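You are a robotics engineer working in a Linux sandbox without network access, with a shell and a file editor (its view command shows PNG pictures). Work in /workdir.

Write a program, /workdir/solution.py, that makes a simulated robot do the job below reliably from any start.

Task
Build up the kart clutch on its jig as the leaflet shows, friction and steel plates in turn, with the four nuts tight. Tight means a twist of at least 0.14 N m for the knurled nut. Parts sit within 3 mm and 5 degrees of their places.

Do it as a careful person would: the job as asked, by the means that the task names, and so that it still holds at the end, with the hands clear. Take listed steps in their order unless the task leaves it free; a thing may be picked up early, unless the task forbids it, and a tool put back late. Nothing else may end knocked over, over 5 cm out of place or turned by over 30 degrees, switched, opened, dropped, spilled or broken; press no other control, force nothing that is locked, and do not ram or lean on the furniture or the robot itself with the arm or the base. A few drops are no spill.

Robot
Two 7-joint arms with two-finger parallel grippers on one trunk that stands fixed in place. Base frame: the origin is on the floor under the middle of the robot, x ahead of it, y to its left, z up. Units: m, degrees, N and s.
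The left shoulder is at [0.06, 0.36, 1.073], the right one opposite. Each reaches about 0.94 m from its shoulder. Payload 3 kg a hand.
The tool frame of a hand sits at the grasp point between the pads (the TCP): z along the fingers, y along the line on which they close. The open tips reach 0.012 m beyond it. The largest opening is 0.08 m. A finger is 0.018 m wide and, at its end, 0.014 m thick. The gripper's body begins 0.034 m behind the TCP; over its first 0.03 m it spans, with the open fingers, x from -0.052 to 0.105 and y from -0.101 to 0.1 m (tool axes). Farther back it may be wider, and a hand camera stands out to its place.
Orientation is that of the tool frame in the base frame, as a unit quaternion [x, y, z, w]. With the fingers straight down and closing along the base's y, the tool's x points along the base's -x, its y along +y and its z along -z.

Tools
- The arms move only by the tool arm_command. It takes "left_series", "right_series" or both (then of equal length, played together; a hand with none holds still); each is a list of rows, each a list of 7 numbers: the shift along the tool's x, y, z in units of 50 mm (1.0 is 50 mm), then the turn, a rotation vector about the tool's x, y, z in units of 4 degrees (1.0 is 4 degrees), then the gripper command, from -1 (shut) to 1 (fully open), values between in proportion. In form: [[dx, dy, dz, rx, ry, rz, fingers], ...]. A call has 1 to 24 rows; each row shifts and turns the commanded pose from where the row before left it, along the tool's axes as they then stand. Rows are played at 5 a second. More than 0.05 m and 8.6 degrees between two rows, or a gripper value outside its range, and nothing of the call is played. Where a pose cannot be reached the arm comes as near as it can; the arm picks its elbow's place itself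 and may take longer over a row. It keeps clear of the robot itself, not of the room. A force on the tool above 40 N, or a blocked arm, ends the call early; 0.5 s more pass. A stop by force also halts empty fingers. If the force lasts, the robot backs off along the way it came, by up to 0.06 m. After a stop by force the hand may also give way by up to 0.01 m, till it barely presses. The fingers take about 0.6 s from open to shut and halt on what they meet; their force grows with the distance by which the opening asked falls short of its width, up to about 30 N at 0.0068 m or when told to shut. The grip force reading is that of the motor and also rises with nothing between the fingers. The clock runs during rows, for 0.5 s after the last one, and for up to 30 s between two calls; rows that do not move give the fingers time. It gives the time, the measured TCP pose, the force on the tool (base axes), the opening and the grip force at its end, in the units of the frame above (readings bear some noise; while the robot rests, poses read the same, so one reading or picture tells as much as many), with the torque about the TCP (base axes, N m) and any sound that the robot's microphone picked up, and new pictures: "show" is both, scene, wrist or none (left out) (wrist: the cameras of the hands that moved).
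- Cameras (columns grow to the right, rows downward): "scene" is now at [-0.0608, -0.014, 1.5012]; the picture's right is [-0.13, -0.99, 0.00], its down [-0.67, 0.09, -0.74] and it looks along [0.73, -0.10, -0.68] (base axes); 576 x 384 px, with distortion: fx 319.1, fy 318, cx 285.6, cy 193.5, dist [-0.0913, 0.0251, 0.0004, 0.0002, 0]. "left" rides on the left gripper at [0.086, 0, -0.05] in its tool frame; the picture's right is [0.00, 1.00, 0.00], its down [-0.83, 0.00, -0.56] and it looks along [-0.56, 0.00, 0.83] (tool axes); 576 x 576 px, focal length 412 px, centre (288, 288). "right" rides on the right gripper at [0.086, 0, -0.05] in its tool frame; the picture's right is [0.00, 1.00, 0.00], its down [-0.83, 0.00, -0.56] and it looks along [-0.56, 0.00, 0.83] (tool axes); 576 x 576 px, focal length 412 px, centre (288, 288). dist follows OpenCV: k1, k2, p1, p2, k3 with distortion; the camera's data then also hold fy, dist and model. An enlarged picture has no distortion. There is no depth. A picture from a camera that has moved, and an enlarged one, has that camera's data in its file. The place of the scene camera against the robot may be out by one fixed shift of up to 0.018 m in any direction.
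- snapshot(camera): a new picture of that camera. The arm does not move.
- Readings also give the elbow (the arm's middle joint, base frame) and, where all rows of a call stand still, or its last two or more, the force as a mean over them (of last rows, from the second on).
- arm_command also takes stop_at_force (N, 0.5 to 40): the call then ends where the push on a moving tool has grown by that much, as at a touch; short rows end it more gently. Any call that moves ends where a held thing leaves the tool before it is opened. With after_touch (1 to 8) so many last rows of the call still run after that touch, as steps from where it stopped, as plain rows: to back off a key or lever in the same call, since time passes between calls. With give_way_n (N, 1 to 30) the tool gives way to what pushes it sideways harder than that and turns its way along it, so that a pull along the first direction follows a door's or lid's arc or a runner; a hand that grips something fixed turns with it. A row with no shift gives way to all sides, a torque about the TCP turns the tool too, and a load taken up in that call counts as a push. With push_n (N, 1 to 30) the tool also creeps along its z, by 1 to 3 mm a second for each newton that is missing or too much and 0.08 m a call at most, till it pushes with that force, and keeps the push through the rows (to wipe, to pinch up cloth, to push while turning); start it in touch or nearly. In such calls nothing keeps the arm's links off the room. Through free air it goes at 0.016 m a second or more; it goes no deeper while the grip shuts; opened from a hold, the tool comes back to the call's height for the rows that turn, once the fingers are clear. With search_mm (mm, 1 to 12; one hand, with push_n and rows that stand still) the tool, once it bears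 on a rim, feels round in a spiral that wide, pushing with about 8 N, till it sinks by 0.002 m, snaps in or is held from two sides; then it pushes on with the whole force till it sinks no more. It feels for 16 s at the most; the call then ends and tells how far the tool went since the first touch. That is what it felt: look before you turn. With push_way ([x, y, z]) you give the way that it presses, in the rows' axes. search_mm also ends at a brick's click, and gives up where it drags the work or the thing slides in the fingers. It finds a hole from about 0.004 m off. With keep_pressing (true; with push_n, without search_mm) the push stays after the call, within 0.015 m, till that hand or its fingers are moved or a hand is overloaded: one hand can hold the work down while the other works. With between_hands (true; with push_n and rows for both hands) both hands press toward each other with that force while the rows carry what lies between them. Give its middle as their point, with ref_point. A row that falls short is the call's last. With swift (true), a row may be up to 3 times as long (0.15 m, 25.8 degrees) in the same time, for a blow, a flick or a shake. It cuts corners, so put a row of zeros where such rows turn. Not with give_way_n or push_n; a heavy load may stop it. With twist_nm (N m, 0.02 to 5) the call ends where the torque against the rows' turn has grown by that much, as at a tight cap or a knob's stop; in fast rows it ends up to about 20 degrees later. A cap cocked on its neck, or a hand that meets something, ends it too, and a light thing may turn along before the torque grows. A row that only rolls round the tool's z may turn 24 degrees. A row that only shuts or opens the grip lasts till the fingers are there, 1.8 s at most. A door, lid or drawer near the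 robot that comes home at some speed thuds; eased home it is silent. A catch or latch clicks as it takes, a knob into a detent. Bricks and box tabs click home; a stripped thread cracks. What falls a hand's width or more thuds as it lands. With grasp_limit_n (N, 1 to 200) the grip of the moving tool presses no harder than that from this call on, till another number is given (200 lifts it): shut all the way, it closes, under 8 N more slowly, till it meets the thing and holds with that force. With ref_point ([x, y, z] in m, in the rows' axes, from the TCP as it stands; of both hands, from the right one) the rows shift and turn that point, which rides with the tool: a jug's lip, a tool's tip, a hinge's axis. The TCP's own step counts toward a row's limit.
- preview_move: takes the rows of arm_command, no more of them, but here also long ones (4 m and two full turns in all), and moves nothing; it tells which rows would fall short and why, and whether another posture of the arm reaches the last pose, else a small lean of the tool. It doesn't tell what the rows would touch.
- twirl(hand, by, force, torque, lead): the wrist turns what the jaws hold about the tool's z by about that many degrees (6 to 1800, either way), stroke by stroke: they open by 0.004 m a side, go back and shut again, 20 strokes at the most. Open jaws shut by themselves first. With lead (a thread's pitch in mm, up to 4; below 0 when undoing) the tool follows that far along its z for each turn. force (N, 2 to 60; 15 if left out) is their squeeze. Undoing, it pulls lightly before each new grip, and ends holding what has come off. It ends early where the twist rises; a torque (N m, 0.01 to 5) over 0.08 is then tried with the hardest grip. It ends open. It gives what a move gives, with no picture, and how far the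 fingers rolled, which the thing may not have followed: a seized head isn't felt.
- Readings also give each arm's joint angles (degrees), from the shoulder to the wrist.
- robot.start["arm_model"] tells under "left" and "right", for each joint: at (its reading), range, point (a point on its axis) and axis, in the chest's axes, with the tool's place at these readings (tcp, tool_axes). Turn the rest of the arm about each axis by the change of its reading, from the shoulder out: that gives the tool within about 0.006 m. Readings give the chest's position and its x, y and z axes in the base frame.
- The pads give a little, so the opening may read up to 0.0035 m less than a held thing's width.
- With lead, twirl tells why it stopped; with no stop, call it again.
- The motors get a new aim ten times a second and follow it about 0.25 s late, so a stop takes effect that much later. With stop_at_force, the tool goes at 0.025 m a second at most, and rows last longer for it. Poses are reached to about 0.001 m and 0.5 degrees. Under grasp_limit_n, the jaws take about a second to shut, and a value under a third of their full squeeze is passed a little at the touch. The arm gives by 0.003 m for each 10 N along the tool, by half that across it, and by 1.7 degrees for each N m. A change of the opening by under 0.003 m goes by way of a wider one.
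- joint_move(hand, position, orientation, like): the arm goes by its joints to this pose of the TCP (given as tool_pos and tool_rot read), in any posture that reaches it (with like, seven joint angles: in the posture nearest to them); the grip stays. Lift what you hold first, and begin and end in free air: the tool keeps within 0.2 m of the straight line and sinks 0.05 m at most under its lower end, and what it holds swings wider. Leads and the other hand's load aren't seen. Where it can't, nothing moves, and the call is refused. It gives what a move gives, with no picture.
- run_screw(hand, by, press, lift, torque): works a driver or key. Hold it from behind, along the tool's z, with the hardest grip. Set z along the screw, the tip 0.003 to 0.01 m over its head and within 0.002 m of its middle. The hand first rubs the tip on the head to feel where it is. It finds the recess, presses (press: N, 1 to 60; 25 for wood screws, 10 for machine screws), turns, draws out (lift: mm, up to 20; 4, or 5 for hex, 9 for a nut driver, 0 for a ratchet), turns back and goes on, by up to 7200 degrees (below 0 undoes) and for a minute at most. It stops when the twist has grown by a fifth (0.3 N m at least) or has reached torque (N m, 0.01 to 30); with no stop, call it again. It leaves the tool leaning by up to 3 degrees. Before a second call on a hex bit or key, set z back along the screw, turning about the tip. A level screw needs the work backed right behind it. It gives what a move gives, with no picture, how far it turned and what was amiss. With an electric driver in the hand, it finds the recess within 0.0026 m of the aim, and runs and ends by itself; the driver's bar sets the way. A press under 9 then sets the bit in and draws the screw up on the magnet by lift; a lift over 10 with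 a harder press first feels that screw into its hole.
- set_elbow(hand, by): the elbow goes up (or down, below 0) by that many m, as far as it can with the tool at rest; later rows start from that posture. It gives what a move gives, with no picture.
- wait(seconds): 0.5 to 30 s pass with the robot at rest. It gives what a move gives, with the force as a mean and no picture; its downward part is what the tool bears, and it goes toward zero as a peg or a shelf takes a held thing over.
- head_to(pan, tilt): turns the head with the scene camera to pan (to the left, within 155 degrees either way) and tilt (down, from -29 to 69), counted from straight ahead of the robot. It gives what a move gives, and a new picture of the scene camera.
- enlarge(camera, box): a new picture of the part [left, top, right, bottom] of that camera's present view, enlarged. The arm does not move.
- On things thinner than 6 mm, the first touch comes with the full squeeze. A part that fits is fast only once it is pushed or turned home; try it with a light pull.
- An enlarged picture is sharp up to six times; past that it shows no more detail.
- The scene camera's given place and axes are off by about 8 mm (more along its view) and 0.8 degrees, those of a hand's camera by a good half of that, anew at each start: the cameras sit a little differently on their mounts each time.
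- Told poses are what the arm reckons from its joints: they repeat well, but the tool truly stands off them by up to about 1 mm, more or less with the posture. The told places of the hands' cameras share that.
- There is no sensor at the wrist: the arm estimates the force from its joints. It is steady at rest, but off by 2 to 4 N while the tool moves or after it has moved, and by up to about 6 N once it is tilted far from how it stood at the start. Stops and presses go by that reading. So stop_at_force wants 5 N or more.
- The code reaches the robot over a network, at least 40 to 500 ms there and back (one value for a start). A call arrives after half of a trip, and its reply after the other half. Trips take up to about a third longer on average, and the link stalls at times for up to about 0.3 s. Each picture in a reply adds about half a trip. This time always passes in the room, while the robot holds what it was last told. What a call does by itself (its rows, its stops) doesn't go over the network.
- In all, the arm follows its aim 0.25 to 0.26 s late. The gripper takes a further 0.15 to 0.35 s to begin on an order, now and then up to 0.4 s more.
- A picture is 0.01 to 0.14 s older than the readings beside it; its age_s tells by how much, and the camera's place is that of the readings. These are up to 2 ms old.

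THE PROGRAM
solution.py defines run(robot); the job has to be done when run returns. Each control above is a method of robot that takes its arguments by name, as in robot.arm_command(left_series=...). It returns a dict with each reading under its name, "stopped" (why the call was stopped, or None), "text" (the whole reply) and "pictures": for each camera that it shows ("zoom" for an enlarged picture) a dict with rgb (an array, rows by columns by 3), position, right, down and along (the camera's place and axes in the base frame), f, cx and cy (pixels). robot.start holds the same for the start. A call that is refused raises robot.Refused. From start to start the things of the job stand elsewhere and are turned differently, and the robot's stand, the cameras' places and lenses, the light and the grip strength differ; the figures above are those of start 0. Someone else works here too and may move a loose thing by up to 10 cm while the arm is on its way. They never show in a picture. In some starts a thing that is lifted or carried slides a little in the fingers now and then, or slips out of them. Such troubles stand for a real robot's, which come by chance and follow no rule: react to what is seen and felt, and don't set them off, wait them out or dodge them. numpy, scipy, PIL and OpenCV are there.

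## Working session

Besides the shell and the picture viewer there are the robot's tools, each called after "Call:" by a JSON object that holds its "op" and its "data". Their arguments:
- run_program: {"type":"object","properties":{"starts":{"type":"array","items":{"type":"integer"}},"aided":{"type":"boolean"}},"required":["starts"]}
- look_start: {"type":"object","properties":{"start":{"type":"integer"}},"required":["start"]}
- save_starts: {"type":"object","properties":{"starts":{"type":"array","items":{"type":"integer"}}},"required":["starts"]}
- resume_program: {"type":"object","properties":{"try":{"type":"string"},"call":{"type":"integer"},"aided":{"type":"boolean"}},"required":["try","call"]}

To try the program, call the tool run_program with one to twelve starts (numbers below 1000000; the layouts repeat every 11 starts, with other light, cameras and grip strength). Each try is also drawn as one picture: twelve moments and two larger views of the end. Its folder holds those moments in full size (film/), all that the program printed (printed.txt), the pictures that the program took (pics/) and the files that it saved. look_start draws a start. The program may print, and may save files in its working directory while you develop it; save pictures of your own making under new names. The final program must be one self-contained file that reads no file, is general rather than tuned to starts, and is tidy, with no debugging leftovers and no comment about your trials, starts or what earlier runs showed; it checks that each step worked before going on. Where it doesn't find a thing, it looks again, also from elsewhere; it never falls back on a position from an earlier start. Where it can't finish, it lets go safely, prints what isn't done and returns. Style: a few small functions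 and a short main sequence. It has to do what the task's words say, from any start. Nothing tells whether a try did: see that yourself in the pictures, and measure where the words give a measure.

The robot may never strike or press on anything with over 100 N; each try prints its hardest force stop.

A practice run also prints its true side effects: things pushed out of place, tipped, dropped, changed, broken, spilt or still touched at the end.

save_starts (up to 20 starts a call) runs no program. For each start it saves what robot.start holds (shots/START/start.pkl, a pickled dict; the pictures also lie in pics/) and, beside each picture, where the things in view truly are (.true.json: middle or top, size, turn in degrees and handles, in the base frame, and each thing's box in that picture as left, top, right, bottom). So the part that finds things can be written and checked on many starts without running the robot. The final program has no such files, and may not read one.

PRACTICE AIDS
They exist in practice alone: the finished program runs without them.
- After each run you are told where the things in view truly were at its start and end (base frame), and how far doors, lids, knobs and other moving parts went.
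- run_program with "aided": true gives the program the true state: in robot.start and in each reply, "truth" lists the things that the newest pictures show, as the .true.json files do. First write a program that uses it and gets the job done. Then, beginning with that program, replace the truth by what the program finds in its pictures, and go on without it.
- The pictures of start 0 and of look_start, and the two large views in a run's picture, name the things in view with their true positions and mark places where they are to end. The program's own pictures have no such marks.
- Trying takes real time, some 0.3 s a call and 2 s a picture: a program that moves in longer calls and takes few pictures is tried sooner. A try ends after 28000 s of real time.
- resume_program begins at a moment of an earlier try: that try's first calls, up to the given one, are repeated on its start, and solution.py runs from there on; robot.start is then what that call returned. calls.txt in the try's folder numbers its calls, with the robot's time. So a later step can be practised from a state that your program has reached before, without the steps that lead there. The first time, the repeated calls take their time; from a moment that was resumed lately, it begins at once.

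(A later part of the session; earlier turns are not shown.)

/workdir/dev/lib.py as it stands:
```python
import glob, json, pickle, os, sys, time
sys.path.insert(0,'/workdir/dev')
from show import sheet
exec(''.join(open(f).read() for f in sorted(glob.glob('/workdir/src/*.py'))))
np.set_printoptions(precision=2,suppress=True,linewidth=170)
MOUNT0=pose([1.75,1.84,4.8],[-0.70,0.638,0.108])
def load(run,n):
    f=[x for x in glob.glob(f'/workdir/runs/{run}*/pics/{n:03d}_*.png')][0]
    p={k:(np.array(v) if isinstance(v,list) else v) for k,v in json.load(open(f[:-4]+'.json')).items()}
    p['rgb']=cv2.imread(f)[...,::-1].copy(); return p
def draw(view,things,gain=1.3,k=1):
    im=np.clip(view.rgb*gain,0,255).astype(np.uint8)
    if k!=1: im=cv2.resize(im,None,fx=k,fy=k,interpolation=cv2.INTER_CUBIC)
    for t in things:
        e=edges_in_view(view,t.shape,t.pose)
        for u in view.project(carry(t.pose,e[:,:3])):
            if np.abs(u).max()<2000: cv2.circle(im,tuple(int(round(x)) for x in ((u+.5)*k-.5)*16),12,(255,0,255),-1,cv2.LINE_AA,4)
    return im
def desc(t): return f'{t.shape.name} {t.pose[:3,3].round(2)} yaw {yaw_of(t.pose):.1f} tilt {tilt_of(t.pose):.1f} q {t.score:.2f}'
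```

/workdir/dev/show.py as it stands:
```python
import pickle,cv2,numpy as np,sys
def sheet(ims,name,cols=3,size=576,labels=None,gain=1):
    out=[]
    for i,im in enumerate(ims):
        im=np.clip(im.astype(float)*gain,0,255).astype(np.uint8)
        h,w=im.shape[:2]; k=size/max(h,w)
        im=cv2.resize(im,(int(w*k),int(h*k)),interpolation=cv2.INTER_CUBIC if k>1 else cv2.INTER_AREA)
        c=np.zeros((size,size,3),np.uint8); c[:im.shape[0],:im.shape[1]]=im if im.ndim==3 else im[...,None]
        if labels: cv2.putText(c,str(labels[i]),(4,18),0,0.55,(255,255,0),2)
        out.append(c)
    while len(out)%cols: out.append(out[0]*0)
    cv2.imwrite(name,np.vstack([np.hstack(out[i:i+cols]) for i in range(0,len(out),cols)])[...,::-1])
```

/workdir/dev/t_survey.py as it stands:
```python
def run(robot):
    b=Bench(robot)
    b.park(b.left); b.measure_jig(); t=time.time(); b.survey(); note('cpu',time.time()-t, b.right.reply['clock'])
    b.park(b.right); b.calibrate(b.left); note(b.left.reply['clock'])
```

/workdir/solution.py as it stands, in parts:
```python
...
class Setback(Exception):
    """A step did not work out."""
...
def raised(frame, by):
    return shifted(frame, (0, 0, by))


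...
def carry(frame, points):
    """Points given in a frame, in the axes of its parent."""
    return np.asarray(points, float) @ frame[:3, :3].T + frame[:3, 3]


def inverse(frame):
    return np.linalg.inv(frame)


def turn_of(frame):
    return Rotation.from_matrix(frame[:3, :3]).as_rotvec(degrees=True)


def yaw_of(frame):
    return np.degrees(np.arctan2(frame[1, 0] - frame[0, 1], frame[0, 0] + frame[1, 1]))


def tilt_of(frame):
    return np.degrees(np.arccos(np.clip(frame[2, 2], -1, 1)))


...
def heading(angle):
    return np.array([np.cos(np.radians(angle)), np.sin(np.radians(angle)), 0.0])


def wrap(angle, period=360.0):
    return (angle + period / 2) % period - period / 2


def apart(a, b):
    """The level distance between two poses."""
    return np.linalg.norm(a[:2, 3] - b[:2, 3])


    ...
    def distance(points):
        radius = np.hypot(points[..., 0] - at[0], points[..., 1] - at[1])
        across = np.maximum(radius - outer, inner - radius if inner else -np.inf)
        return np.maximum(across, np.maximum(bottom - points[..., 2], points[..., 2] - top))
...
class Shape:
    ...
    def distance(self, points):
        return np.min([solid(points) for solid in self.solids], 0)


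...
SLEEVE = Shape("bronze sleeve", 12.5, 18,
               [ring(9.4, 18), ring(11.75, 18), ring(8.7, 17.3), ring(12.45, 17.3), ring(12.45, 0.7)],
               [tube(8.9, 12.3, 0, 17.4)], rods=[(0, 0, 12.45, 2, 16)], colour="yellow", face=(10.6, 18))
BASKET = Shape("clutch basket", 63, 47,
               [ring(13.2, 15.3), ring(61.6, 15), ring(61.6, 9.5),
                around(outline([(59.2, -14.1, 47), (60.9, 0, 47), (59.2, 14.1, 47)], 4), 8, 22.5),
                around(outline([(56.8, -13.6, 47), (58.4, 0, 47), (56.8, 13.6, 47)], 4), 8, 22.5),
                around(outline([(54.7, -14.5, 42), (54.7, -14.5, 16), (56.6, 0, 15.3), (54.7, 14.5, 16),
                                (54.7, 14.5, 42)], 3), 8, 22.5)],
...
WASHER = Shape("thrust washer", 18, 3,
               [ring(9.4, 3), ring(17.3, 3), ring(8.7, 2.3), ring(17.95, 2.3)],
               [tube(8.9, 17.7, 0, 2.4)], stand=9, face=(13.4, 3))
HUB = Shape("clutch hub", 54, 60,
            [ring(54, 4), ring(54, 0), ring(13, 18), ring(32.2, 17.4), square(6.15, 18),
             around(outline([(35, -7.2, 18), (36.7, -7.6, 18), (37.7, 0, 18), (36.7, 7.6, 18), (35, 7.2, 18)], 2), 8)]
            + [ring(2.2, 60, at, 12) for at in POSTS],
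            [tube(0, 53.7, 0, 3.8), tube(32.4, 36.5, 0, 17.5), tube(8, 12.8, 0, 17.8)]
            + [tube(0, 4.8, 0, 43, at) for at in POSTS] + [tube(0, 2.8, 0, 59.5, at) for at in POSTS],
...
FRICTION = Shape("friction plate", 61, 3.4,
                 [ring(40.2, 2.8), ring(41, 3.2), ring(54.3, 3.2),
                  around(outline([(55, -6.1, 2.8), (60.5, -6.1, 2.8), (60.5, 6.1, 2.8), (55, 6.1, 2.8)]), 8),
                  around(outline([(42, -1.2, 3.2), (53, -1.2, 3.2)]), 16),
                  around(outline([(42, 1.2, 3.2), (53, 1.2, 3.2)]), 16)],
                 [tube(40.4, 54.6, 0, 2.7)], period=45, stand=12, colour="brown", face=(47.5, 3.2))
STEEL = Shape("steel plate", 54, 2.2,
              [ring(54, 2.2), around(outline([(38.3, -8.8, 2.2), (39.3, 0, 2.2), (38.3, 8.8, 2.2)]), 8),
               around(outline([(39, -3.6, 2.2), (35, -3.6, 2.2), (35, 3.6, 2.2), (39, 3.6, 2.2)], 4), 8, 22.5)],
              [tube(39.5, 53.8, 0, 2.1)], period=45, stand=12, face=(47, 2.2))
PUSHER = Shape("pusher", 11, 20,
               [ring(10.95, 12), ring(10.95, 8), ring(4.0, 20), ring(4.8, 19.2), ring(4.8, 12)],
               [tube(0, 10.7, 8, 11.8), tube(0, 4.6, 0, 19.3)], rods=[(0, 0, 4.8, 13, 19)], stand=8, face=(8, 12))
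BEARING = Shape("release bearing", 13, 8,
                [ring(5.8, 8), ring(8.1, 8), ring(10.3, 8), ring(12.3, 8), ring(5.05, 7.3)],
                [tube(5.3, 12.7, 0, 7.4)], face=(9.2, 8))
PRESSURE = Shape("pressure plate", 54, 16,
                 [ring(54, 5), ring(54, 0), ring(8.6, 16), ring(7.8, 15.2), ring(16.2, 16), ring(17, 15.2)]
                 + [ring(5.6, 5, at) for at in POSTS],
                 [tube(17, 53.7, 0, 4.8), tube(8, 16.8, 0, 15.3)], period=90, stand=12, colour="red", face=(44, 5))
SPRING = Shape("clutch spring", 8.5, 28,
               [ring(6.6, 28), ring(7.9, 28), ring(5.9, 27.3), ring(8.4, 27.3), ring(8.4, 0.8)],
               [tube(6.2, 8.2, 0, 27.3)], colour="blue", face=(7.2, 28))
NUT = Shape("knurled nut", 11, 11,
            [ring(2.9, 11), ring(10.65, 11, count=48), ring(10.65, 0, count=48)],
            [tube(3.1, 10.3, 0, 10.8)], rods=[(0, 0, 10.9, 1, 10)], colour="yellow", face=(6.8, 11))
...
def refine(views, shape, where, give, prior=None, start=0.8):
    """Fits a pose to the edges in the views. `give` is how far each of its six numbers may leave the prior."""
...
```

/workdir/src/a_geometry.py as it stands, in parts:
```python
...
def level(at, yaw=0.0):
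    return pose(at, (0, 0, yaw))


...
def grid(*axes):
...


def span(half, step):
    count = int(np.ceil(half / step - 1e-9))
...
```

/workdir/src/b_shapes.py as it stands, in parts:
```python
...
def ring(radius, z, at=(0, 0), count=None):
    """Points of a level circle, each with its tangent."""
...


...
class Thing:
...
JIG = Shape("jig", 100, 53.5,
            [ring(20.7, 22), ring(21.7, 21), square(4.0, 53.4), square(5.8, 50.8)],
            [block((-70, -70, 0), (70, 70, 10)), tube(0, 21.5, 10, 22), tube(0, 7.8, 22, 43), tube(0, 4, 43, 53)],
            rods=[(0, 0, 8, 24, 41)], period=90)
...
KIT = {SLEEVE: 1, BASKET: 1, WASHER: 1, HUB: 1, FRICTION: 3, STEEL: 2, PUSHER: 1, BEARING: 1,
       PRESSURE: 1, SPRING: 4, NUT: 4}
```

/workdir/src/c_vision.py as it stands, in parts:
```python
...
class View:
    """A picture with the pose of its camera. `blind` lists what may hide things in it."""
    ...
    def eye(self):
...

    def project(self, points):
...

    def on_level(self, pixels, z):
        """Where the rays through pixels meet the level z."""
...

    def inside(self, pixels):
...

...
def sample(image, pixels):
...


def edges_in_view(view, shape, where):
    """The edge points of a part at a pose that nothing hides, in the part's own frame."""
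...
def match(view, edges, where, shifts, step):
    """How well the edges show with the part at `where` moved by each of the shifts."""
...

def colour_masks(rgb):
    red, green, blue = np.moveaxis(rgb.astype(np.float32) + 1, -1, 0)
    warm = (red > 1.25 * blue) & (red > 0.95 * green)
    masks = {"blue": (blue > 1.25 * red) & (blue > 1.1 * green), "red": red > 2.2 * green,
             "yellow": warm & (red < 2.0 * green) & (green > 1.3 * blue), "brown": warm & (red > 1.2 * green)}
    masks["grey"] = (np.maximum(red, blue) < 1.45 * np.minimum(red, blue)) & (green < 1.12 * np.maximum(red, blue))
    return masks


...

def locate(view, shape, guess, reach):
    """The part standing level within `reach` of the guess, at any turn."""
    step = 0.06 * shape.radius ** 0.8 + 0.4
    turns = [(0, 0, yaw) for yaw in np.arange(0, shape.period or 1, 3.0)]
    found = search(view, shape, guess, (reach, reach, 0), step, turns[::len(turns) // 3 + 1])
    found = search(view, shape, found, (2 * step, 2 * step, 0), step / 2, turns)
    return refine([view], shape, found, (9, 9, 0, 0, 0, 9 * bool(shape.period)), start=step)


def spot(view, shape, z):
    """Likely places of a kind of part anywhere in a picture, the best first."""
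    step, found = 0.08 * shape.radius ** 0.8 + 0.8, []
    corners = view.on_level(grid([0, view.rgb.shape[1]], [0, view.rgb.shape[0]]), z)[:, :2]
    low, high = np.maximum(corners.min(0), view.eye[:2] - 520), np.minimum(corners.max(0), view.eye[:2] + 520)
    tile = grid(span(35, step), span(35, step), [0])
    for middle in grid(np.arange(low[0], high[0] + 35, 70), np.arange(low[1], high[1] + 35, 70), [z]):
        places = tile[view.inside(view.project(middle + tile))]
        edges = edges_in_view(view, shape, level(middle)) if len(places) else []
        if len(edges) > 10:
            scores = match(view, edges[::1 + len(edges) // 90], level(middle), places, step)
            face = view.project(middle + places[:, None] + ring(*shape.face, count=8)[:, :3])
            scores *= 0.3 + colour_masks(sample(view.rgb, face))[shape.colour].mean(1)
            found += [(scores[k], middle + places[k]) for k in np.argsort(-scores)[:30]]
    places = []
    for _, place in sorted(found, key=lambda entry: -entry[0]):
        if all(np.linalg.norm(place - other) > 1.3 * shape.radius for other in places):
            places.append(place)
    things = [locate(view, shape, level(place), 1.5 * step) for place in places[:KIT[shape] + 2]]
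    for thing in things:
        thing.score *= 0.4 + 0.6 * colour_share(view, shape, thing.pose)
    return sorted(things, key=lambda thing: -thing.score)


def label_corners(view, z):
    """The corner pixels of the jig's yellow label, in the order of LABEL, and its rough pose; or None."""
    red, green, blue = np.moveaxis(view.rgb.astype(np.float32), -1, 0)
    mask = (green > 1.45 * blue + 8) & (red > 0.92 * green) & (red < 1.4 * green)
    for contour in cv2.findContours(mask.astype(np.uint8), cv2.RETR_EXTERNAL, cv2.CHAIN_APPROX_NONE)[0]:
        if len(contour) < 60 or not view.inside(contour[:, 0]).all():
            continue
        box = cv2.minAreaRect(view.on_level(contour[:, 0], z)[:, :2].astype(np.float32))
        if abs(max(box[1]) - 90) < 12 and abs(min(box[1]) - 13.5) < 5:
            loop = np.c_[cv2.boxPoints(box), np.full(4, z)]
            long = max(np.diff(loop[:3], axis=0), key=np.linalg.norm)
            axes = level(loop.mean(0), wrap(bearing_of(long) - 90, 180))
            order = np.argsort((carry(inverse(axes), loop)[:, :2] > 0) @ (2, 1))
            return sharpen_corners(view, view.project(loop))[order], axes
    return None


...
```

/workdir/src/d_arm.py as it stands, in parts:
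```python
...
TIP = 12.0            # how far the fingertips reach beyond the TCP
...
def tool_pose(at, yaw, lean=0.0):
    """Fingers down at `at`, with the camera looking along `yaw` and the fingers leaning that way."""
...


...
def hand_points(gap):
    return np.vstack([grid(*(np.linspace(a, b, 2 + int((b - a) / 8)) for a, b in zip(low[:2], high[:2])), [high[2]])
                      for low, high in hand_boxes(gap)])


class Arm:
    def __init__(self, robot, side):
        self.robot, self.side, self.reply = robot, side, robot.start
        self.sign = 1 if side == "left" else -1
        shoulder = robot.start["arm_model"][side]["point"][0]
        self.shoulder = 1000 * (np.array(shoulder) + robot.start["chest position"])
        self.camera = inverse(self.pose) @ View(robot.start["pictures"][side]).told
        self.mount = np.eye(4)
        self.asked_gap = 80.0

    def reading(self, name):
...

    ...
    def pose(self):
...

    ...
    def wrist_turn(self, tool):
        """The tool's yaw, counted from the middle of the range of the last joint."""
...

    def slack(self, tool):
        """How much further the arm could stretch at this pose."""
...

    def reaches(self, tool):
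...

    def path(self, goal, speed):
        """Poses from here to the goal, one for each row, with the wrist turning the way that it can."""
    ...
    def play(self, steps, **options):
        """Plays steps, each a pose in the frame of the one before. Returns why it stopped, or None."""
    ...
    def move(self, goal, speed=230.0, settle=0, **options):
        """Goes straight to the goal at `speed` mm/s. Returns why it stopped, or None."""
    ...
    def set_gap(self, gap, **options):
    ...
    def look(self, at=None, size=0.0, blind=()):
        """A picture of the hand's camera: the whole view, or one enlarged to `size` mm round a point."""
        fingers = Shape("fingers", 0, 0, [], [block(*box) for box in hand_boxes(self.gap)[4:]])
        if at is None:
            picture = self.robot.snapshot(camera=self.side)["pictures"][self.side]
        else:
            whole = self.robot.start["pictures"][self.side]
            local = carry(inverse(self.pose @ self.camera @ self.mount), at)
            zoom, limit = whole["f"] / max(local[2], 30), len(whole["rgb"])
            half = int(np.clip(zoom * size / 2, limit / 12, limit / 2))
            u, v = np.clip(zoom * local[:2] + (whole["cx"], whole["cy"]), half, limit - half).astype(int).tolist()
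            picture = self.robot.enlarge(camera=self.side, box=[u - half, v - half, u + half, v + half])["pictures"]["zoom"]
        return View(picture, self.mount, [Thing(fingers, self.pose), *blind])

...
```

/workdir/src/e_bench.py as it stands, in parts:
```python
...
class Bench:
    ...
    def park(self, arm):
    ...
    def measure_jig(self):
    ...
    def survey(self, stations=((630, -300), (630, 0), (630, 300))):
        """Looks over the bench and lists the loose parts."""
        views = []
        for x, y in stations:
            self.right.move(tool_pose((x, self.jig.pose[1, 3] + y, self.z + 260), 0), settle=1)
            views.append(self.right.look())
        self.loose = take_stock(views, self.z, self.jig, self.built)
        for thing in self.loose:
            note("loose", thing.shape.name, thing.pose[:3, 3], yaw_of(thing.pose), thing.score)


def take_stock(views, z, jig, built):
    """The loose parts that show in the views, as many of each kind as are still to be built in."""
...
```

View /workdir/tmp/a.png

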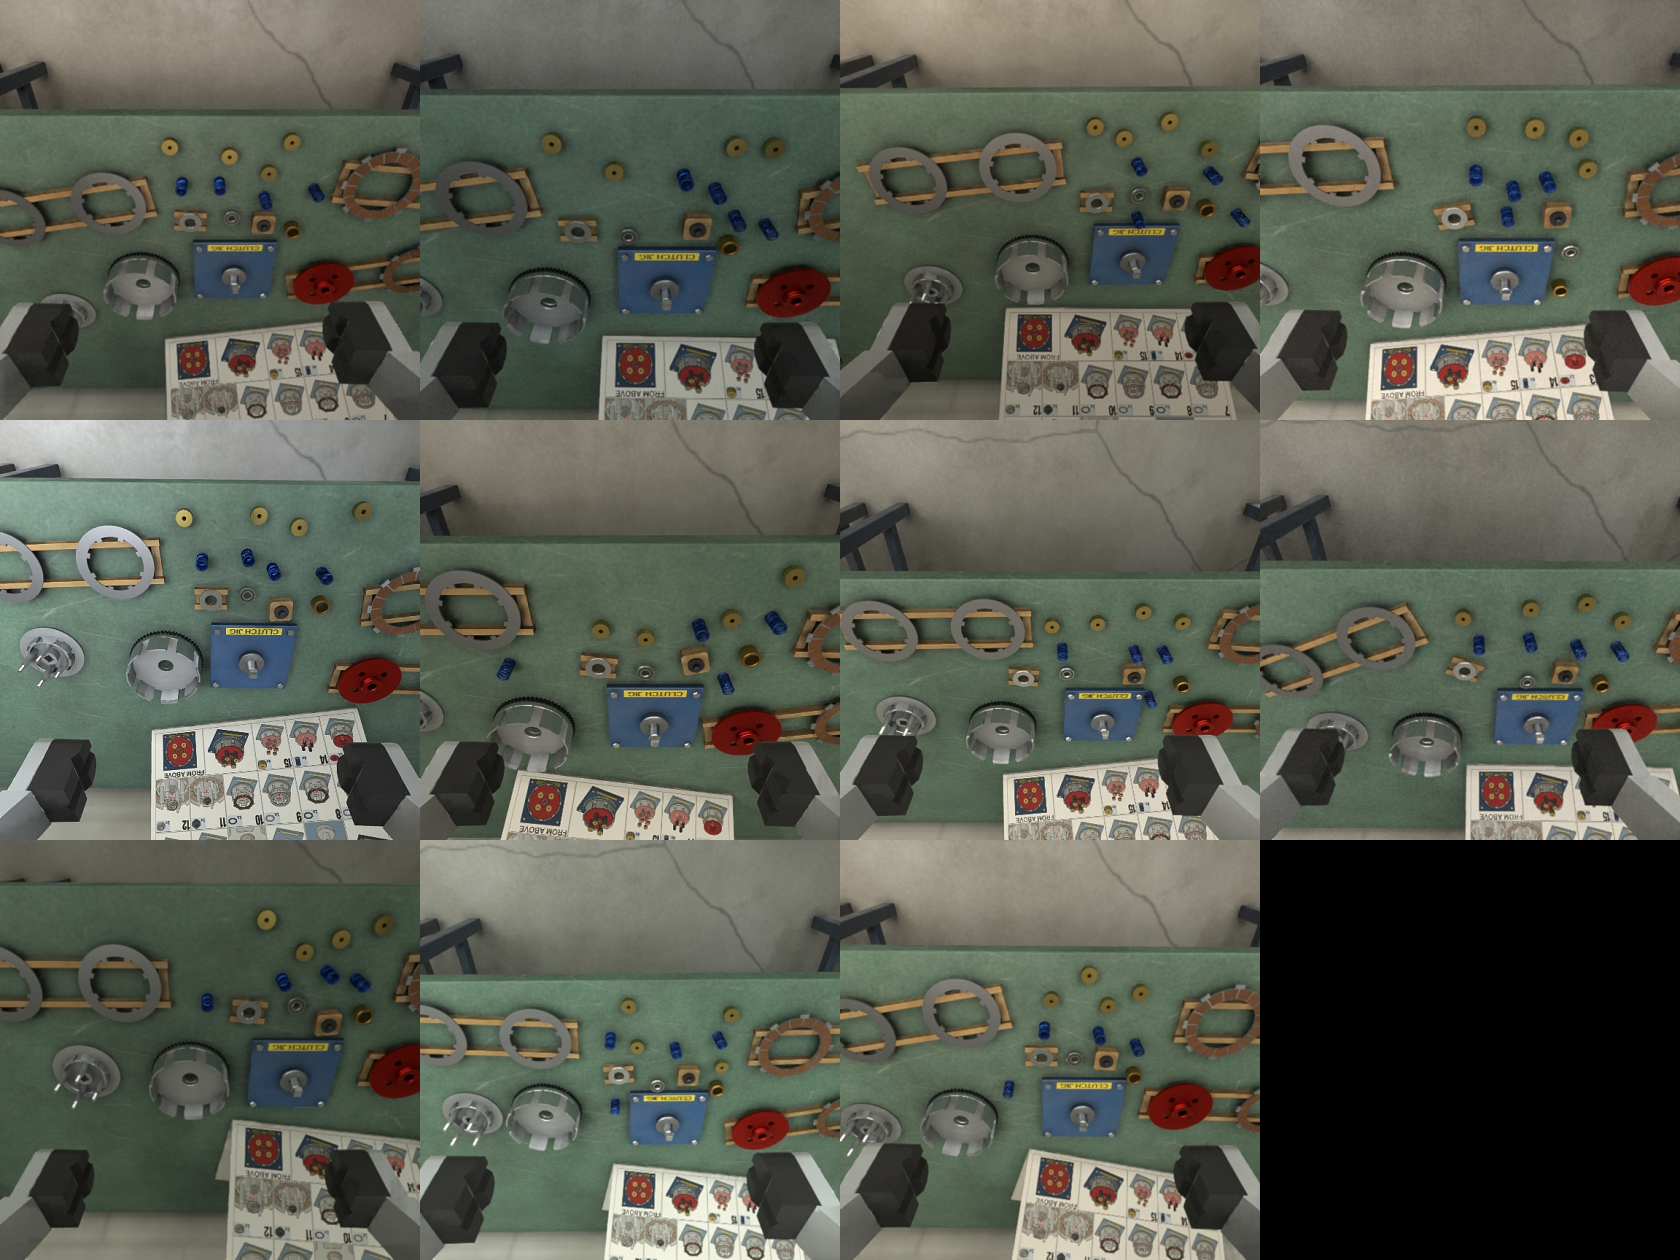

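```bash
cd /workdir && python3 - <<'E'
import re
s=open('src/c_vision.py').read()
a=s.index('def colour_masks'); b=s.index('def locate')
s=s[:a]+'''def colour_mask(rgb, colour):
    red, green, blue = np.moveaxis(rgb.astype(np.float32) + 1, -1, 0)
    warm = (red > 1.25 * blue) & (red > 0.95 * green)
    bench = (2 * green > 1.12 * (red + blue)) & (green > red)
    return {"blue": (blue > 1.25 * red) & (blue > 1.1 * green), "red": red > 2.2 * green,
            "yellow": warm & (red < 2.0 * green) & (green > 1.3 * blue), "brown": warm & (red > 1.2 * green),
            "grey": (np.maximum(red, blue) < 1.45 * np.minimum(red, blue)) & ~bench, "bench": bench}[colour]


def colour_share(view, colour, places, circle):
    """How much of a circle (radius, height) round each of the places shows that colour."""
    pixels = view.project(np.reshape(places, (-1, 1, 3)) + ring(*circle, count=12)[:, :3])
    return (colour_mask(sample(view.rgb, pixels), colour) & view.inside(pixels)).mean(1)


'''+s[b:]
a=s.index('def spot'); b=s.index('def label_corners')
s=s[:a]+'''def spot(view, shape, z):
    """The parts of one kind that may be standing at height z on the bench, anywhere in a picture."""
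    step, found = 0.08 * shape.radius ** 0.8 + 0.8, []
    corners = view.on_level(grid([0, view.rgb.shape[1]], [0, view.rgb.shape[0]]), z)[:, :2]
    low, high = np.maximum(corners.min(0), view.eye[:2] - 520), np.minimum(corners.max(0), view.eye[:2] + 520)
    tile = grid(span(35, step), span(35, step), [0])
    for middle in grid(np.arange(low[0], high[0] + 35, 70), np.arange(low[1], high[1] + 35, 70), [z]):
        colour = colour_share(view, shape.colour, middle + tile, shape.face)
        places, colour = tile[colour > 0.45], colour[colour > 0.45]
        if len(places):
            on_bench = colour_share(view, "bench", middle + places, (shape.radius + 22, 0)) > 0.2
            edges = edges_in_view(view, shape, level(middle)) if on_bench.any() else []
            if len(edges) > 10:
                scores = match(view, edges[::1 + len(edges) // 90], level(middle), places[on_bench], step)
                scores *= 0.3 + colour[on_bench]
                found += [(scores[k], middle + places[on_bench][k]) for k in np.argsort(-scores)[:30]]
    places = []
    for score, place in sorted(found, key=lambda entry: -entry[0]):
        if score > 0.35 and all(np.linalg.norm(place - other) > 1.3 * shape.radius for other in places):
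            places.append(place)
    things = [locate(view, shape, level(place), 1.5 * step) for place in places[:KIT[shape] + 2]]
    for thing in things:
        thing.score *= 0.4 + 0.6 * colour_share(view, shape.colour, thing.pose[:3, 3], shape.face)[0]
    return things


'''+s[b:]
open('src/c_vision.py','w').write(s)
E
cat > tmp/p.py <<'E'
exec(open('/workdir/dev/lib.py').read())
import cProfile,pstats
mount=pose([2.58,-1.18,2.38],[-0.05,-0.45,0.16])
vs=[View(load('009_start3',n),mount) for n in (25,27,30)]
t0=time.time()
cProfile.run("st=take_stock(vs,739,Thing(JIG,level((834.2,-169.7,739))),[])",'tmp/prof')
print(time.time()-t0)
for t in st:print(desc(t))
pstats.Stats('tmp/prof').sort_stats('cumtime').print_stats(14)
E
python3 tmp/p.py | cut -c1-130
```

```text
14.914196968078613
steel plate [ 646.05 -384.73  751.  ] yaw 2.7 tilt 0.0 q 0.72
steel plate [ 653.47 -544.07  751.  ] yaw 2.7 tilt 0.0 q 0.70
clutch basket [ 854.22 -326.81  739.  ] yaw 59.7 tilt 0.0 q 0.63
pressure plate [842.13  80.99 751.  ] yaw 7.7 tilt 0.0 q 0.62
friction plate [652.69 202.66 751.  ] yaw 54.0 tilt 0.0 q 0.61
friction plate [677.89  44.81 751.  ] yaw 54.1 tilt 0.0 q 0.59
thrust washer [ 722.2  -244.27  748.  ] yaw 0.0 tilt 0.0 q 0.74
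knurled nut [ 596.5  -214.17  739.  ] yaw -0.0 tilt 0.0 q 0.73
knurled nut [ 598.76 -148.31  739.  ] yaw 0.0 tilt 0.0 q 0.73
clutch hub [ 858.76 -578.79  739.  ] yaw 105.2 tilt 0.0 q 0.56
bronze sleeve [860.79 -79.   739.  ] yaw 0.0 tilt 0.0 q 0.71
knurled nut [609.85 -97.06 739.  ] yaw -0.0 tilt 0.0 q 0.69
release bearing [786.31 -74.2  739.  ] yaw 0.0 tilt 0.0 q 0.68
friction plate [819.62 238.88 751.  ] yaw 53.3 tilt 0.0 q 0.48
knurled nut [650.09 -78.01 739.  ] yaw 0.0 tilt 0.0 q 0.62
clutch spring [ 654.32 -214.56  739.  ] yaw 0.0 tilt 0.0 q 0.61
clutch spring [ 664.27 -125.95  739.  ] yaw 0.0 tilt 0.0 q 0.60
clutch spring [ 677.2  -166.85  739.  ] yaw 0.0 tilt 0.0 q 0.60
clutch spring [ 716.27 -172.33  739.  ] yaw 0.0 tilt 0.0 q 0.54
pusher [ 717.43 -105.94  747.  ] yaw 0.0 tilt 0.0 q 0.53
Wed Dec 23 10:32:21 2026    tmp/prof

         1698914 function calls in 14.913 seconds

   Ordered by: cumulative time
   List reduced from 195 to 14 due to restriction <14>

   ncalls  tottime  percall  cumtime  percall filename:lineno(function)
        1    0.000    0.000   14.913   14.913 {built-in method builtins.exec}
        1    0.000    0.000   14.913   14.913 <string>:1(<module>)
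        1    0.006    0.006   14.913   14.913 <string>:692(take_stock)
       33    0.312    0.009   14.900    0.452 <string>:416(spot)
     5576    1.067    0.000    7.900    0.001 <string>:401(colour_share)
       86    0.002    0.000    3.408    0.040 <string>:407(locate)
    15435    3.028    0.000    3.034    0.000 <string>:244(project)
     1681    0.911    0.001    2.974    0.002 <string>:319(match)
     2283    0.645    0.000    2.900    0.001 <string>:293(edges_in_view)
     7859    0.724    0.000    2.703    0.000 <string>:254(inside)
    34893    2.457    0.000    2.457    0.000 {method 'reduce' of 'numpy.ufunc' objects}
      172    0.007    0.000    2.409    0.014 <string>:330(search)
     7859    0.007    0.000    1.972    0.000 {method 'all' of 'numpy.ndarray' objects}
```

```bash
cd /workdir && python3 - <<'E'
s=open('src/d_arm.py').read()
s=s.replace('''        self.camera = inverse(self.pose) @ View(robot.start["pictures"][side]).told
        self.mount = np.eye(4)
''','''        whole = View(robot.start["pictures"][side])
        self.camera, self.focal, self.pixels = inverse(self.pose) @ whole.told, whole.focal, len(whole.rgb)
        self.mount = np.eye(4)
''')
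s=s.replace('''            whole = self.robot.start["pictures"][self.side]
''','')
s=s.replace('''zoom, limit = whole["f"] / max(local[2], 30), len(whole["rgb"])''','''zoom, limit = self.focal / max(local[2], 30), self.pixels''')
s=s.replace('''zoom * local[:2] + (whole["cx"], whole["cy"]), half''','''zoom * local[:2] + limit / 2, half''')
s=s.replace("2 + int((b - a) / 8)","2 + int((b - a) / 5)")
open('src/d_arm.py','w').write(s)
E
cat > src/f_handling.py <<'E'
# ---------------------------------------------------------------- taking and placing

@dataclass
class Grip:
    """How a kind of part is held. Heights count from its underside."""
    width: float         # the opening of the fingers on it
    tip: float           # the height of the fingertips
    middle: float        # the height of the middle of the contact
    yaw: float = 0.0     # the tool's yaw against the part's
    across: float = 0.0  # how far off the part's axis the TCP lies, along the closing line
    room: float = 12.0   # how much wider the fingers stand before they grip; below 0 for a grip from inside

    def tool(self, lean):
        """The tool's pose in the part's frame."""
        cos, sin, _ = heading(lean)
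        rise = self.tip + TIP * cos + 9 * abs(sin)
        return level((0, 0, 0), self.yaw) @ tool_pose(((self.middle - rise) * sin / cos, self.across, rise), 0, lean)


GRIPS = {SLEEVE: Grip(25, 5, 12), BASKET: Grip(5, 27, 37, yaw=22.5, across=-58.5, room=16), WASHER: Grip(36, -1, 1.5),
         HUB: Grip(65, 25, 34, yaw=45), FRICTION: Grip(52, -1, 1.5, room=-10), STEEL: Grip(50, -1, 1, room=-12),
         PUSHER: Grip(9.6, 13, 17), BEARING: Grip(26, 1.5, 5), PRESSURE: Grip(34, 6.5, 12),
         SPRING: Grip(17, 14, 21, room=9), NUT: Grip(22, 5, 8, room=9)}


def clearance(tool, gap, things):
    points = carry(tool, hand_points(gap))
    near = [thing for thing in things if apart(thing.pose, tool) < thing.shape.radius + 130]
    return min([thing.distance(points).min() for thing in near], default=100.0)


def best_turn(arm, shape, where, grip, lean, things):
    """Of the poses at which the part looks the same, the one best gripped, and how good that is; None if out of reach."""
    options = []
    for yaw in np.arange(0, 360, shape.period or 15):
        turned = where @ level((0, 0, 0), yaw)
        tool = turned @ grip.tool(lean)
        if arm.reaches(tool):
            room = clearance(tool, grip.width + grip.room, things)
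            merit = min(room, 6) + min(arm.slack(tool), 12) / 6 - abs(arm.wrist_turn(tool) + 47 * -arm.sign) / 120
            options.append((merit, room, turned))
    return max(options, key=lambda option: option[0], default=None)


class Fitter(Bench):
    def safe_height(self):
        return max(thing.pose[2, 3] + thing.shape.height for thing in self.loose + self.built + [self.jig]) + 10

    def travel(self, arm, goal, below=TIP, **options):
        """Goes to the goal over the top of everything. `below` is how far the hand or its load reaches under the TCP."""
        high, here = self.safe_height() + below, arm.pose
        if high > here[2, 3] + 3:
            arm.move(raised(here, high - here[2, 3]), 150)
        if high > goal[2, 3] + 3:
            arm.move(raised(goal, high - goal[2, 3]))
        arm.move(goal, **options)

    def others(self, thing):
        return [other for other in self.loose + self.built + [self.jig] if other is not thing]

    def plan(self, arm, thing, grip, seat, leans=(7, 10, 14, 18)):
        plans = []
        for lean in leans:
            ends = [best_turn(arm, thing.shape, where, grip, lean, self.others(thing)) for where in (thing.pose, seat)]
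            if all(ends) and min(end[1] for end in ends) > 0.5:
                plans.append((ends[0][0] + ends[1][0] - abs(lean) / 5, lean, ends[0][2], ends[1][2], ends[0][1], ends[1][1]))
        return max(plans, key=lambda plan: plan[0], default=None)

    def inspect(self, arm, shape, guess, reach, blind=()):
        view = arm.look(carry(guess, (0, 0, shape.height / 2)), 2.3 * shape.radius + 2 * reach + shape.height / 2, blind)
        found = locate(view, shape, guess, reach)
        turn = wrap(yaw_of(found.pose) - yaw_of(guess), shape.period or 1e-9)
        found.pose = level(found.pose[:3, 3], yaw_of(guess) + turn)
        keep(view, [found])
        return found

    def in_hand(self, arm, shape, held, give):
        guess = arm.pose @ held
        view = arm.look(carry(guess, (0, 0, shape.height / 2)), 2.3 * shape.radius + 8 + shape.height / 2)
        found = refine([view], shape, guess, give, start=2.0)
        keep(view, [found])
        return found

    def pick(self, arm, thing, grip, lean, where):
        shape = thing.shape
        arm.asked_gap = max(grip.width + grip.room, min(2 * shape.radius + 25, 80))
        self.travel(arm, raised(where @ grip.tool(lean), shape.height - grip.tip + 32), settle=2)
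        found = self.inspect(arm, shape, where, 6)
        note("hover", desc(found), found.pose[:3, 3] - where[:3, 3], truth(arm, shape))
        if found.score < 0.3:
            raise Setback("not seen")
        tool = found.pose @ grip.tool(lean)
        arm.asked_gap = grip.width + grip.room
        arm.move(raised(tool, shape.height - grip.tip + 5), 100, settle=3)
        stopped = arm.move(tool, settle=1, stop_at_force=6)
        note("down", stopped, arm.pose[:3, 3] - tool[:3, 3], arm.force)
        arm.set_gap(0 if grip.room > 0 else 80)
        note("shut", arm.gap, arm.reading("gripper_force"), arm.pose[:3, 3] - tool[:3, 3], arm.force)
        held = inverse(arm.pose) @ found.pose
        seen = self.in_hand(arm, shape, held, (2, 2, 0.1, 0.2, 0.2, 3 * bool(shape.period)))
        note("in hand", desc(seen), seen.pose[:3, 3] - found.pose[:3, 3])
        return inverse(arm.pose) @ seen.pose

    def over_seat(self, arm, shape, held, seat):
        tool = seat @ inverse(held)
        lift = self.safe_height() - seat[2, 3]
        self.travel(arm, raised(tool, lift), below=tool[2, 3] - seat[2, 3], settle=2)
        note("carried", arm.gap, arm.force, arm.reply["stopped"])
        big = shape.radius > 30
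        seen = self.in_hand(arm, shape, held, (1, 1, 1 if big else 0.2, 3 if big else 1, 3 if big else 1, 2 * bool(shape.period)))
        change = seen.pose @ inverse(arm.pose @ held)
        note("over seat", desc(seen), seen.pose[:3, 3] - (arm.pose @ held)[:3, 3], turn_of(change), truth(arm, shape))
        return inverse(arm.pose) @ seen.pose

    def lower(self, arm, shape, held, seat, entry):
        tool = seat @ inverse(held)
        arm.move(raised(tool, entry + 2), 60, settle=2)
        note("entry", arm.pose[:3, 3] - tool[:3, 3], arm.force)
        stopped = arm.move(raised(tool, -1.5), settle=2, stop_at_force=6)
        note("lowered", stopped, arm.pose[:3, 3] - tool[:3, 3], arm.force)
        return arm.pose[2, 3] - tool[2, 3]

    def let_go(self, arm, shape, grip, seat):
        arm.set_gap(grip.width + grip.room)
        arm.move(raised(arm.pose, 45), 120, settle=1)
        arm.asked_gap = 80
        arm.play([np.eye(4)] * 2)
        view = arm.look(carry(seat, (0, 0, shape.height / 2)), 2.3 * shape.radius + 12 + shape.height / 2, self.built + [self.jig])
        found = refine([view], shape, seat, (1, 1, 2, 1, 1, 3 * bool(shape.period)), start=1.5)
        keep(view, [found])
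        note("placed", desc(found), found.pose[:3, 3] - seat[:3, 3], truth(arm, shape))
        return found


E
cat > dev/head.py <<'E'
import pickle, time, base64
np.set_printoptions(precision=2, suppress=True, linewidth=200)
CALLS=[0]; KEPT=[0]; CLOCK=[0]; TRUTH=[None]
def note(*a):
    print(f'[{CALLS[0]} {CLOCK[0]:.0f}s]',*[round(float(x),2) if isinstance(x,(float,np.floating)) else x for x in a], flush=True)
def desc(t): return f'{t.shape.name} {t.pose[:3,3].round(2)} yaw {yaw_of(t.pose):.1f} tilt {tilt_of(t.pose):.1f} q {t.score:.2f}'
def truth(arm,shape):
    t=TRUTH[0]
    if not t: return ''
    t=t['things'] if isinstance(t,dict) else t
    c=[x for x in t if x['name']==shape.name]
    if not c: return 'T?'
    x=min(c,key=lambda x:np.linalg.norm(np.array(x['centre'])*1000-arm.pose[:3,3]))
    return f"T{[round(v*1000) for v in x['centre'][:2]+x['foot_top_z']]} y{x['yaw']} t{x['tilt']}"
def keep(view,things):
    im=np.clip(view.rgb*1.3,0,255).astype(np.uint8)
    for t in things:
        e=edges_in_view(view,t.shape,t.pose)
        for u in view.project(carry(t.pose,e[:,:3])):
            if np.abs(u).max()<2000: cv2.circle(im,tuple(int(round(x)) for x in u*16),16,(255,0,255),-1,cv2.LINE_AA,4)
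    KEPT[0]+=1
    cv2.imwrite(f'k{CALLS[0]:04d}_{KEPT[0]:03d}.jpg',im[...,::-1])
    pickle.dump(dict(told=view.told,camera=view.camera,rgb=view.rgb,f=view.focal,centre=view.centre,things=[pack(t) for t in things],
                     blind=[pack(t) for t in view.blind[1:]],tool=view.blind[0].pose if view.blind else None,gap=LASTGAP[0]),open(f'k{CALLS[0]:04d}_{KEPT[0]:03d}.pkl','wb'))
LASTGAP=[None]
class Counted:
    def __init__(s,r): s._r=r; s.start=r.start; s.Refused=r.Refused
    def __getattr__(s,n):
        f=getattr(s._r,n)
        def g(**k):
            CALLS[0]+=1
            r=f(**k)
            CLOCK[0]=r.get('clock',CLOCK[0]); TRUTH[0]=r.get('truth') or TRUTH[0]
            if 'right_grip_width' in r: LASTGAP[0]=(r['left_grip_width']*1000,r['right_grip_width']*1000)
            t=r.get('text','')
            for w in ('out of reach','thud','crack','click','posture'):
                if w in t: note('TEXT',n,t[max(0,t.index(w)-100):t.index(w)+100].replace('\n',' | ')); break
            return r
        return g
def pack(t): return (t.shape.name,t.pose,t.score)
def unpack(p):
    return Thing([v for v in globals().values() if isinstance(v,Shape) and v.name==p[0]][0],p[1],p[2])
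def freeze(v):
    if isinstance(v,Thing): return ('Thing',pack(v))
    if isinstance(v,list): return [freeze(x) for x in v]
    return v
def thaw(v):
    if isinstance(v,tuple) and len(v)==2 and isinstance(v[0],str) and v[0]=='Thing': return unpack(v[1])
    if isinstance(v,list): return [thaw(x) for x in v]
    return v
def checkpoint(b,name,**extra):
    st=dict(calls=CALLS[0],extra=extra,bench={k:freeze(v) for k,v in vars(b).items() if k not in('left','right','robot')},
            arms={s:{k:freeze(v) for k,v in vars(getattr(b,s)).items() if k not in('robot','reply')} for s in('left','right')})
    pickle.dump(st,open(f'ck_{name}.pkl','wb')); note('CHECKPOINT',name)
def restore(robot,cls):
    st=pickle.loads(base64.b64decode(STATE)); CALLS[0]=st['calls']
    b=cls.__new__(cls); vars(b).update({k:thaw(v) for k,v in st['bench'].items()}); b.robot=robot
    for s in('left','right'):
        a=Arm.__new__(Arm); vars(a).update({k:thaw(v) for k,v in st['arms'][s].items()}); a.robot=robot; a.reply=robot.start; setattr(b,s,a)
    return b,st['extra']
E
cat > dev/mk.sh <<'E'
#!/bin/bash
# usage: mk.sh tail.py [checkpoint.pkl]
cd /workdir; cat src/*.py dev/head.py "$1" > solution.py
if [ -n "$2" ]; then echo "STATE='$(base64 -w0 $2)'" >> solution.py; python3 -c "import pickle;print('resume at call',pickle.load(open('$2','rb'))['calls'])"; fi
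python3 -m py_compile solution.py && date
E
cat > dev/t1.py <<'E'
def fit(b,shape,z,entry,yaw=0):
    arm=b.right; grip=GRIPS[shape]
    thing=[t for t in b.loose if t.shape is shape][0]
    seat=b.jig.pose@level((0,0,z),yaw)
    p=b.plan(arm,thing,grip,seat,(0,4,7,10,14,18))
    note('plan',shape.name,p[0],p[1],yaw_of(p[2]),yaw_of(p[3]),p[4:])
    held=b.pick(arm,thing,grip,p[1],p[2]); b.loose.remove(thing)
    held=b.over_seat(arm,shape,held,p[3])
    d=b.lower(arm,shape,held,p[3],entry-z)
    if d>2.5: raise Setback('stuck')
    b.built.append(b.let_go(arm,shape,grip,p[3]))
    checkpoint(b,shape.name.split()[-1])
def run(robot):
    robot=Counted(robot)
    b=Fitter(robot)
    b.park(b.left); b.measure_jig(); b.survey(); checkpoint(b,'survey')
    fit(b,SLEEVE,22,54); fit(b,BASKET,22,54); fit(b,WASHER,40,54)
E
sed -i 's/note("loose", thing.shape.name, thing.pose\[:3, 3\], yaw_of(thing.pose), thing.score)/note("loose", desc(thing))/' src/e_bench.py
dev/mk.sh dev/t1.py
```

```text
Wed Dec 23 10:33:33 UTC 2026
```

Call:
{"op": "run_program", "data": {"starts": [0], "aided": true}}

```text
start 0: the program crashed; ended at 105 s after 51 calls; force stops 0; side effects: wj basket is still touched; picture: runs/010_start0/film.png
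truly, at the start (base frame, m): bronze sleeve middle [0.738, -0.082, 0.749], turned -93.0 degrees; clutch basket middle [0.856, -0.331, 0.763], turned -112.0 degrees; thrust washer middle [0.723, -0.243, 0.75], turned -93.0 degrees; clutch hub middle [0.95, -0.494, 0.77], turned -79.0 degrees; friction plate middle [0.659, 0.035, 0.754], turned -95.0 degrees; steel plate middle [0.688, -0.361, 0.753], turned -80.0 degrees; friction plate middle [0.672, 0.195, 0.754], turned -95.0 degrees; steel plate middle [0.715, -0.519, 0.753], turned -80.0 degrees; friction plate middle [0.83, 0.15, 0.754], turned -79.0 degrees; pusher middle [0.724, -0.129, 0.758], turned -91.0 degrees; release bearing middle [0.717, -0.178, 0.744], turned -101.0 degrees; pressure plate middle [0.862, -0.007, 0.76], turned -79.0 degrees; clutch spring middle [0.667, -0.059, 0.754], turned -96.0 degrees; clutch spring middle [0.68, -0.131, 0.754], turned -96.0 degrees; clutch spring middle [0.655, -0.199, 0.754], turned -80.0 degrees; clutch spring middle [0.656, -0.252, 0.754], turned -100.0 degrees
truly, at the end (base frame, m): bronze sleeve middle [0.835, -0.17, 0.771], turned -169.0 degrees; clutch basket middle [0.835, -0.17, 0.786], turned -93.0 degrees; thrust washer middle [0.723, -0.243, 0.75], turned -93.0 degrees; clutch hub middle [0.95, -0.494, 0.77], turned -79.0 degrees; friction plate middle [0.659, 0.035, 0.754], turned -95.0 degrees; steel plate middle [0.688, -0.361, 0.753], turned -80.0 degrees; friction plate middle [0.672, 0.195, 0.754], turned -95.0 degrees; steel plate middle [0.715, -0.519, 0.753], turned -80.0 degrees; friction plate middle [0.83, 0.15, 0.754], turned -79.0 degrees; pusher middle [0.724, -0.129, 0.758], turned -91.0 degrees; release bearing middle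 [0.717, -0.178, 0.744], turned -101.0 degrees; pressure plate middle [0.862, -0.007, 0.76], turned -79.0 degrees; clutch spring middle [0.667, -0.059, 0.754], turned -96.0 degrees; clutch spring middle [0.68, -0.131, 0.754], turned -96.0 degrees; clutch spring middle [0.655, -0.199, 0.754], turned -80.0 degrees; clutch spring middle [0.656, -0.252, 0.754], turned -100.0 degrees
15749165125), np.float64(4.999999999999886))
[27 72s] hover bronze sleeve [738.44 -81.29 739.97] yaw 90.0 tilt 0.0 q 0.70 [ 0.04  0.21 -0.  ] T[738, -82, 740, 758] y-93.0 t0
[29 75s] down None [ 0.26 -0.02 -0.57] [-0.4  0.3  0.9]
[30 76s] shut 24.2 29.7 [ 0.16  0.08 -0.87] [-0.2 -0.2  1. ]
[31 76s] in hand bronze sleeve [738.9  -81.44 739.96] yaw 90.0 tilt 0.0 q 0.69 [ 0.46 -0.15 -0.02]
[33 81s] carried 24.2 [0.  0.6 0.6] None
[34 81s] over seat bronze sleeve [ 836.1  -169.8   810.24] yaw 15.1 tilt 0.1 q 0.74 [ 0.73 -0.27 -0.12] [-0.09  0.07  0.  ] T[836, -170, 810, 828] y-168.0 t0
[35 83s] entry [ 0.97 -0.17 34.14] [-0.6 -0.4  0.8]
[36 85s] lowered stopped in row 3 (right hand): the force on the tool changed by as much as was asked; the commanded pose now lies on the row's line, as far along as the tool got [-0.03 -0.47 -0.36] [ 1.3 -0.2  1.3]
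[40 89s] placed bronze sleeve [ 835.07 -169.68  761.96] yaw 15.0 tilt 0.1 q 0.70 [-0.04  0.24 -0.13] T[834, -170, 762, 780] y-168.0 t0
[40 89s] CHECKPOINT sleeve
[40 89s] plan clutch basket 15.37 0 -66.0 -44.99 (np.float64(44.89999702044897), np.float64(21.852854067235302))
[42 93s] hover clutch basket [ 856.43 -330.83  739.97] yaw -66.3 tilt 0.0 q 0.66 [ 1.03 -0.07  0.  ] T[856, -331, 740, 787] y-112.0 t0
[44 96s] down None [ 0.34 -0.22  0.23] [ 0.1 -0.8  1.1]
[45 98s] shut 5.8 29.9 [ 0.24 -0.12  0.33] [ 0.1 -0.6  0.2]
[46 98s] in hand clutch basket [ 856.81 -331.5   739.94] yaw -66.6 tilt 0.2 q 0.59 [ 0.38 -0.67 -0.04]
[48 101s] carried 5.8 [ 0.6 -1.  -3.7] None
[49 101s] over seat clutch basket [ 837.01 -168.99  812.42] yaw -45.2 tilt 0.6 q 0.54 [ 0.02 -0.13  0.05] [-0.08 -0.12  0.25] T[836, -169, 812, 860] y-91.0 t0
[50 103s] entry [-0.25 -1.01 33.54] [-1.2 -0.3 -2.9]
[51 105s] lowered stopped in row 3 (right hand): the force on the tool changed by as much as was asked; the commanded pose now lies on the row's line, as far along as the tool got [-0.05 -0.01  2.54] [ 0.4 -1.3 -1. ]
Traceback (most recent call last):
  File "solution.py", line 916, in run
    fit(b,SLEEVE,22,54); fit(b,BASKET,22,54); fit(b,WASHER,40,54)
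                         ~~~^^^^^^^^^^^^^^^^
  File "solution.py", line 909, in fit
    if d>2.5: raise Setback('stuck')
              ^^^^^^^^^^^^^^^^^^^^^^
<run_path>.Setback: stuck
```

```bash
cd /workdir && cat > dev/ks.py <<'E'
import sys,glob,cv2
sys.path.insert(0,'/workdir/dev')
from show import sheet
run=sys.argv[1]; lo=int(sys.argv[2]) if len(sys.argv)>2 else 0; hi=int(sys.argv[3]) if len(sys.argv)>3 else 99999
size=int(sys.argv[4]) if len(sys.argv)>4 else 480
fs=[f for f in sorted(glob.glob(f'/workdir/runs/{run}*/k*.jpg')) if lo<=int(f.split('/')[-1][1:5])<=hi]
print(len(fs))
sheet([cv2.imread(f)[...,::-1] for f in fs],'/workdir/tmp/a.png',min(len(fs),1920//size),size,[f.split('/')[-1] for f in fs])
E
python3 dev/ks.py 010
```

```text
7
```

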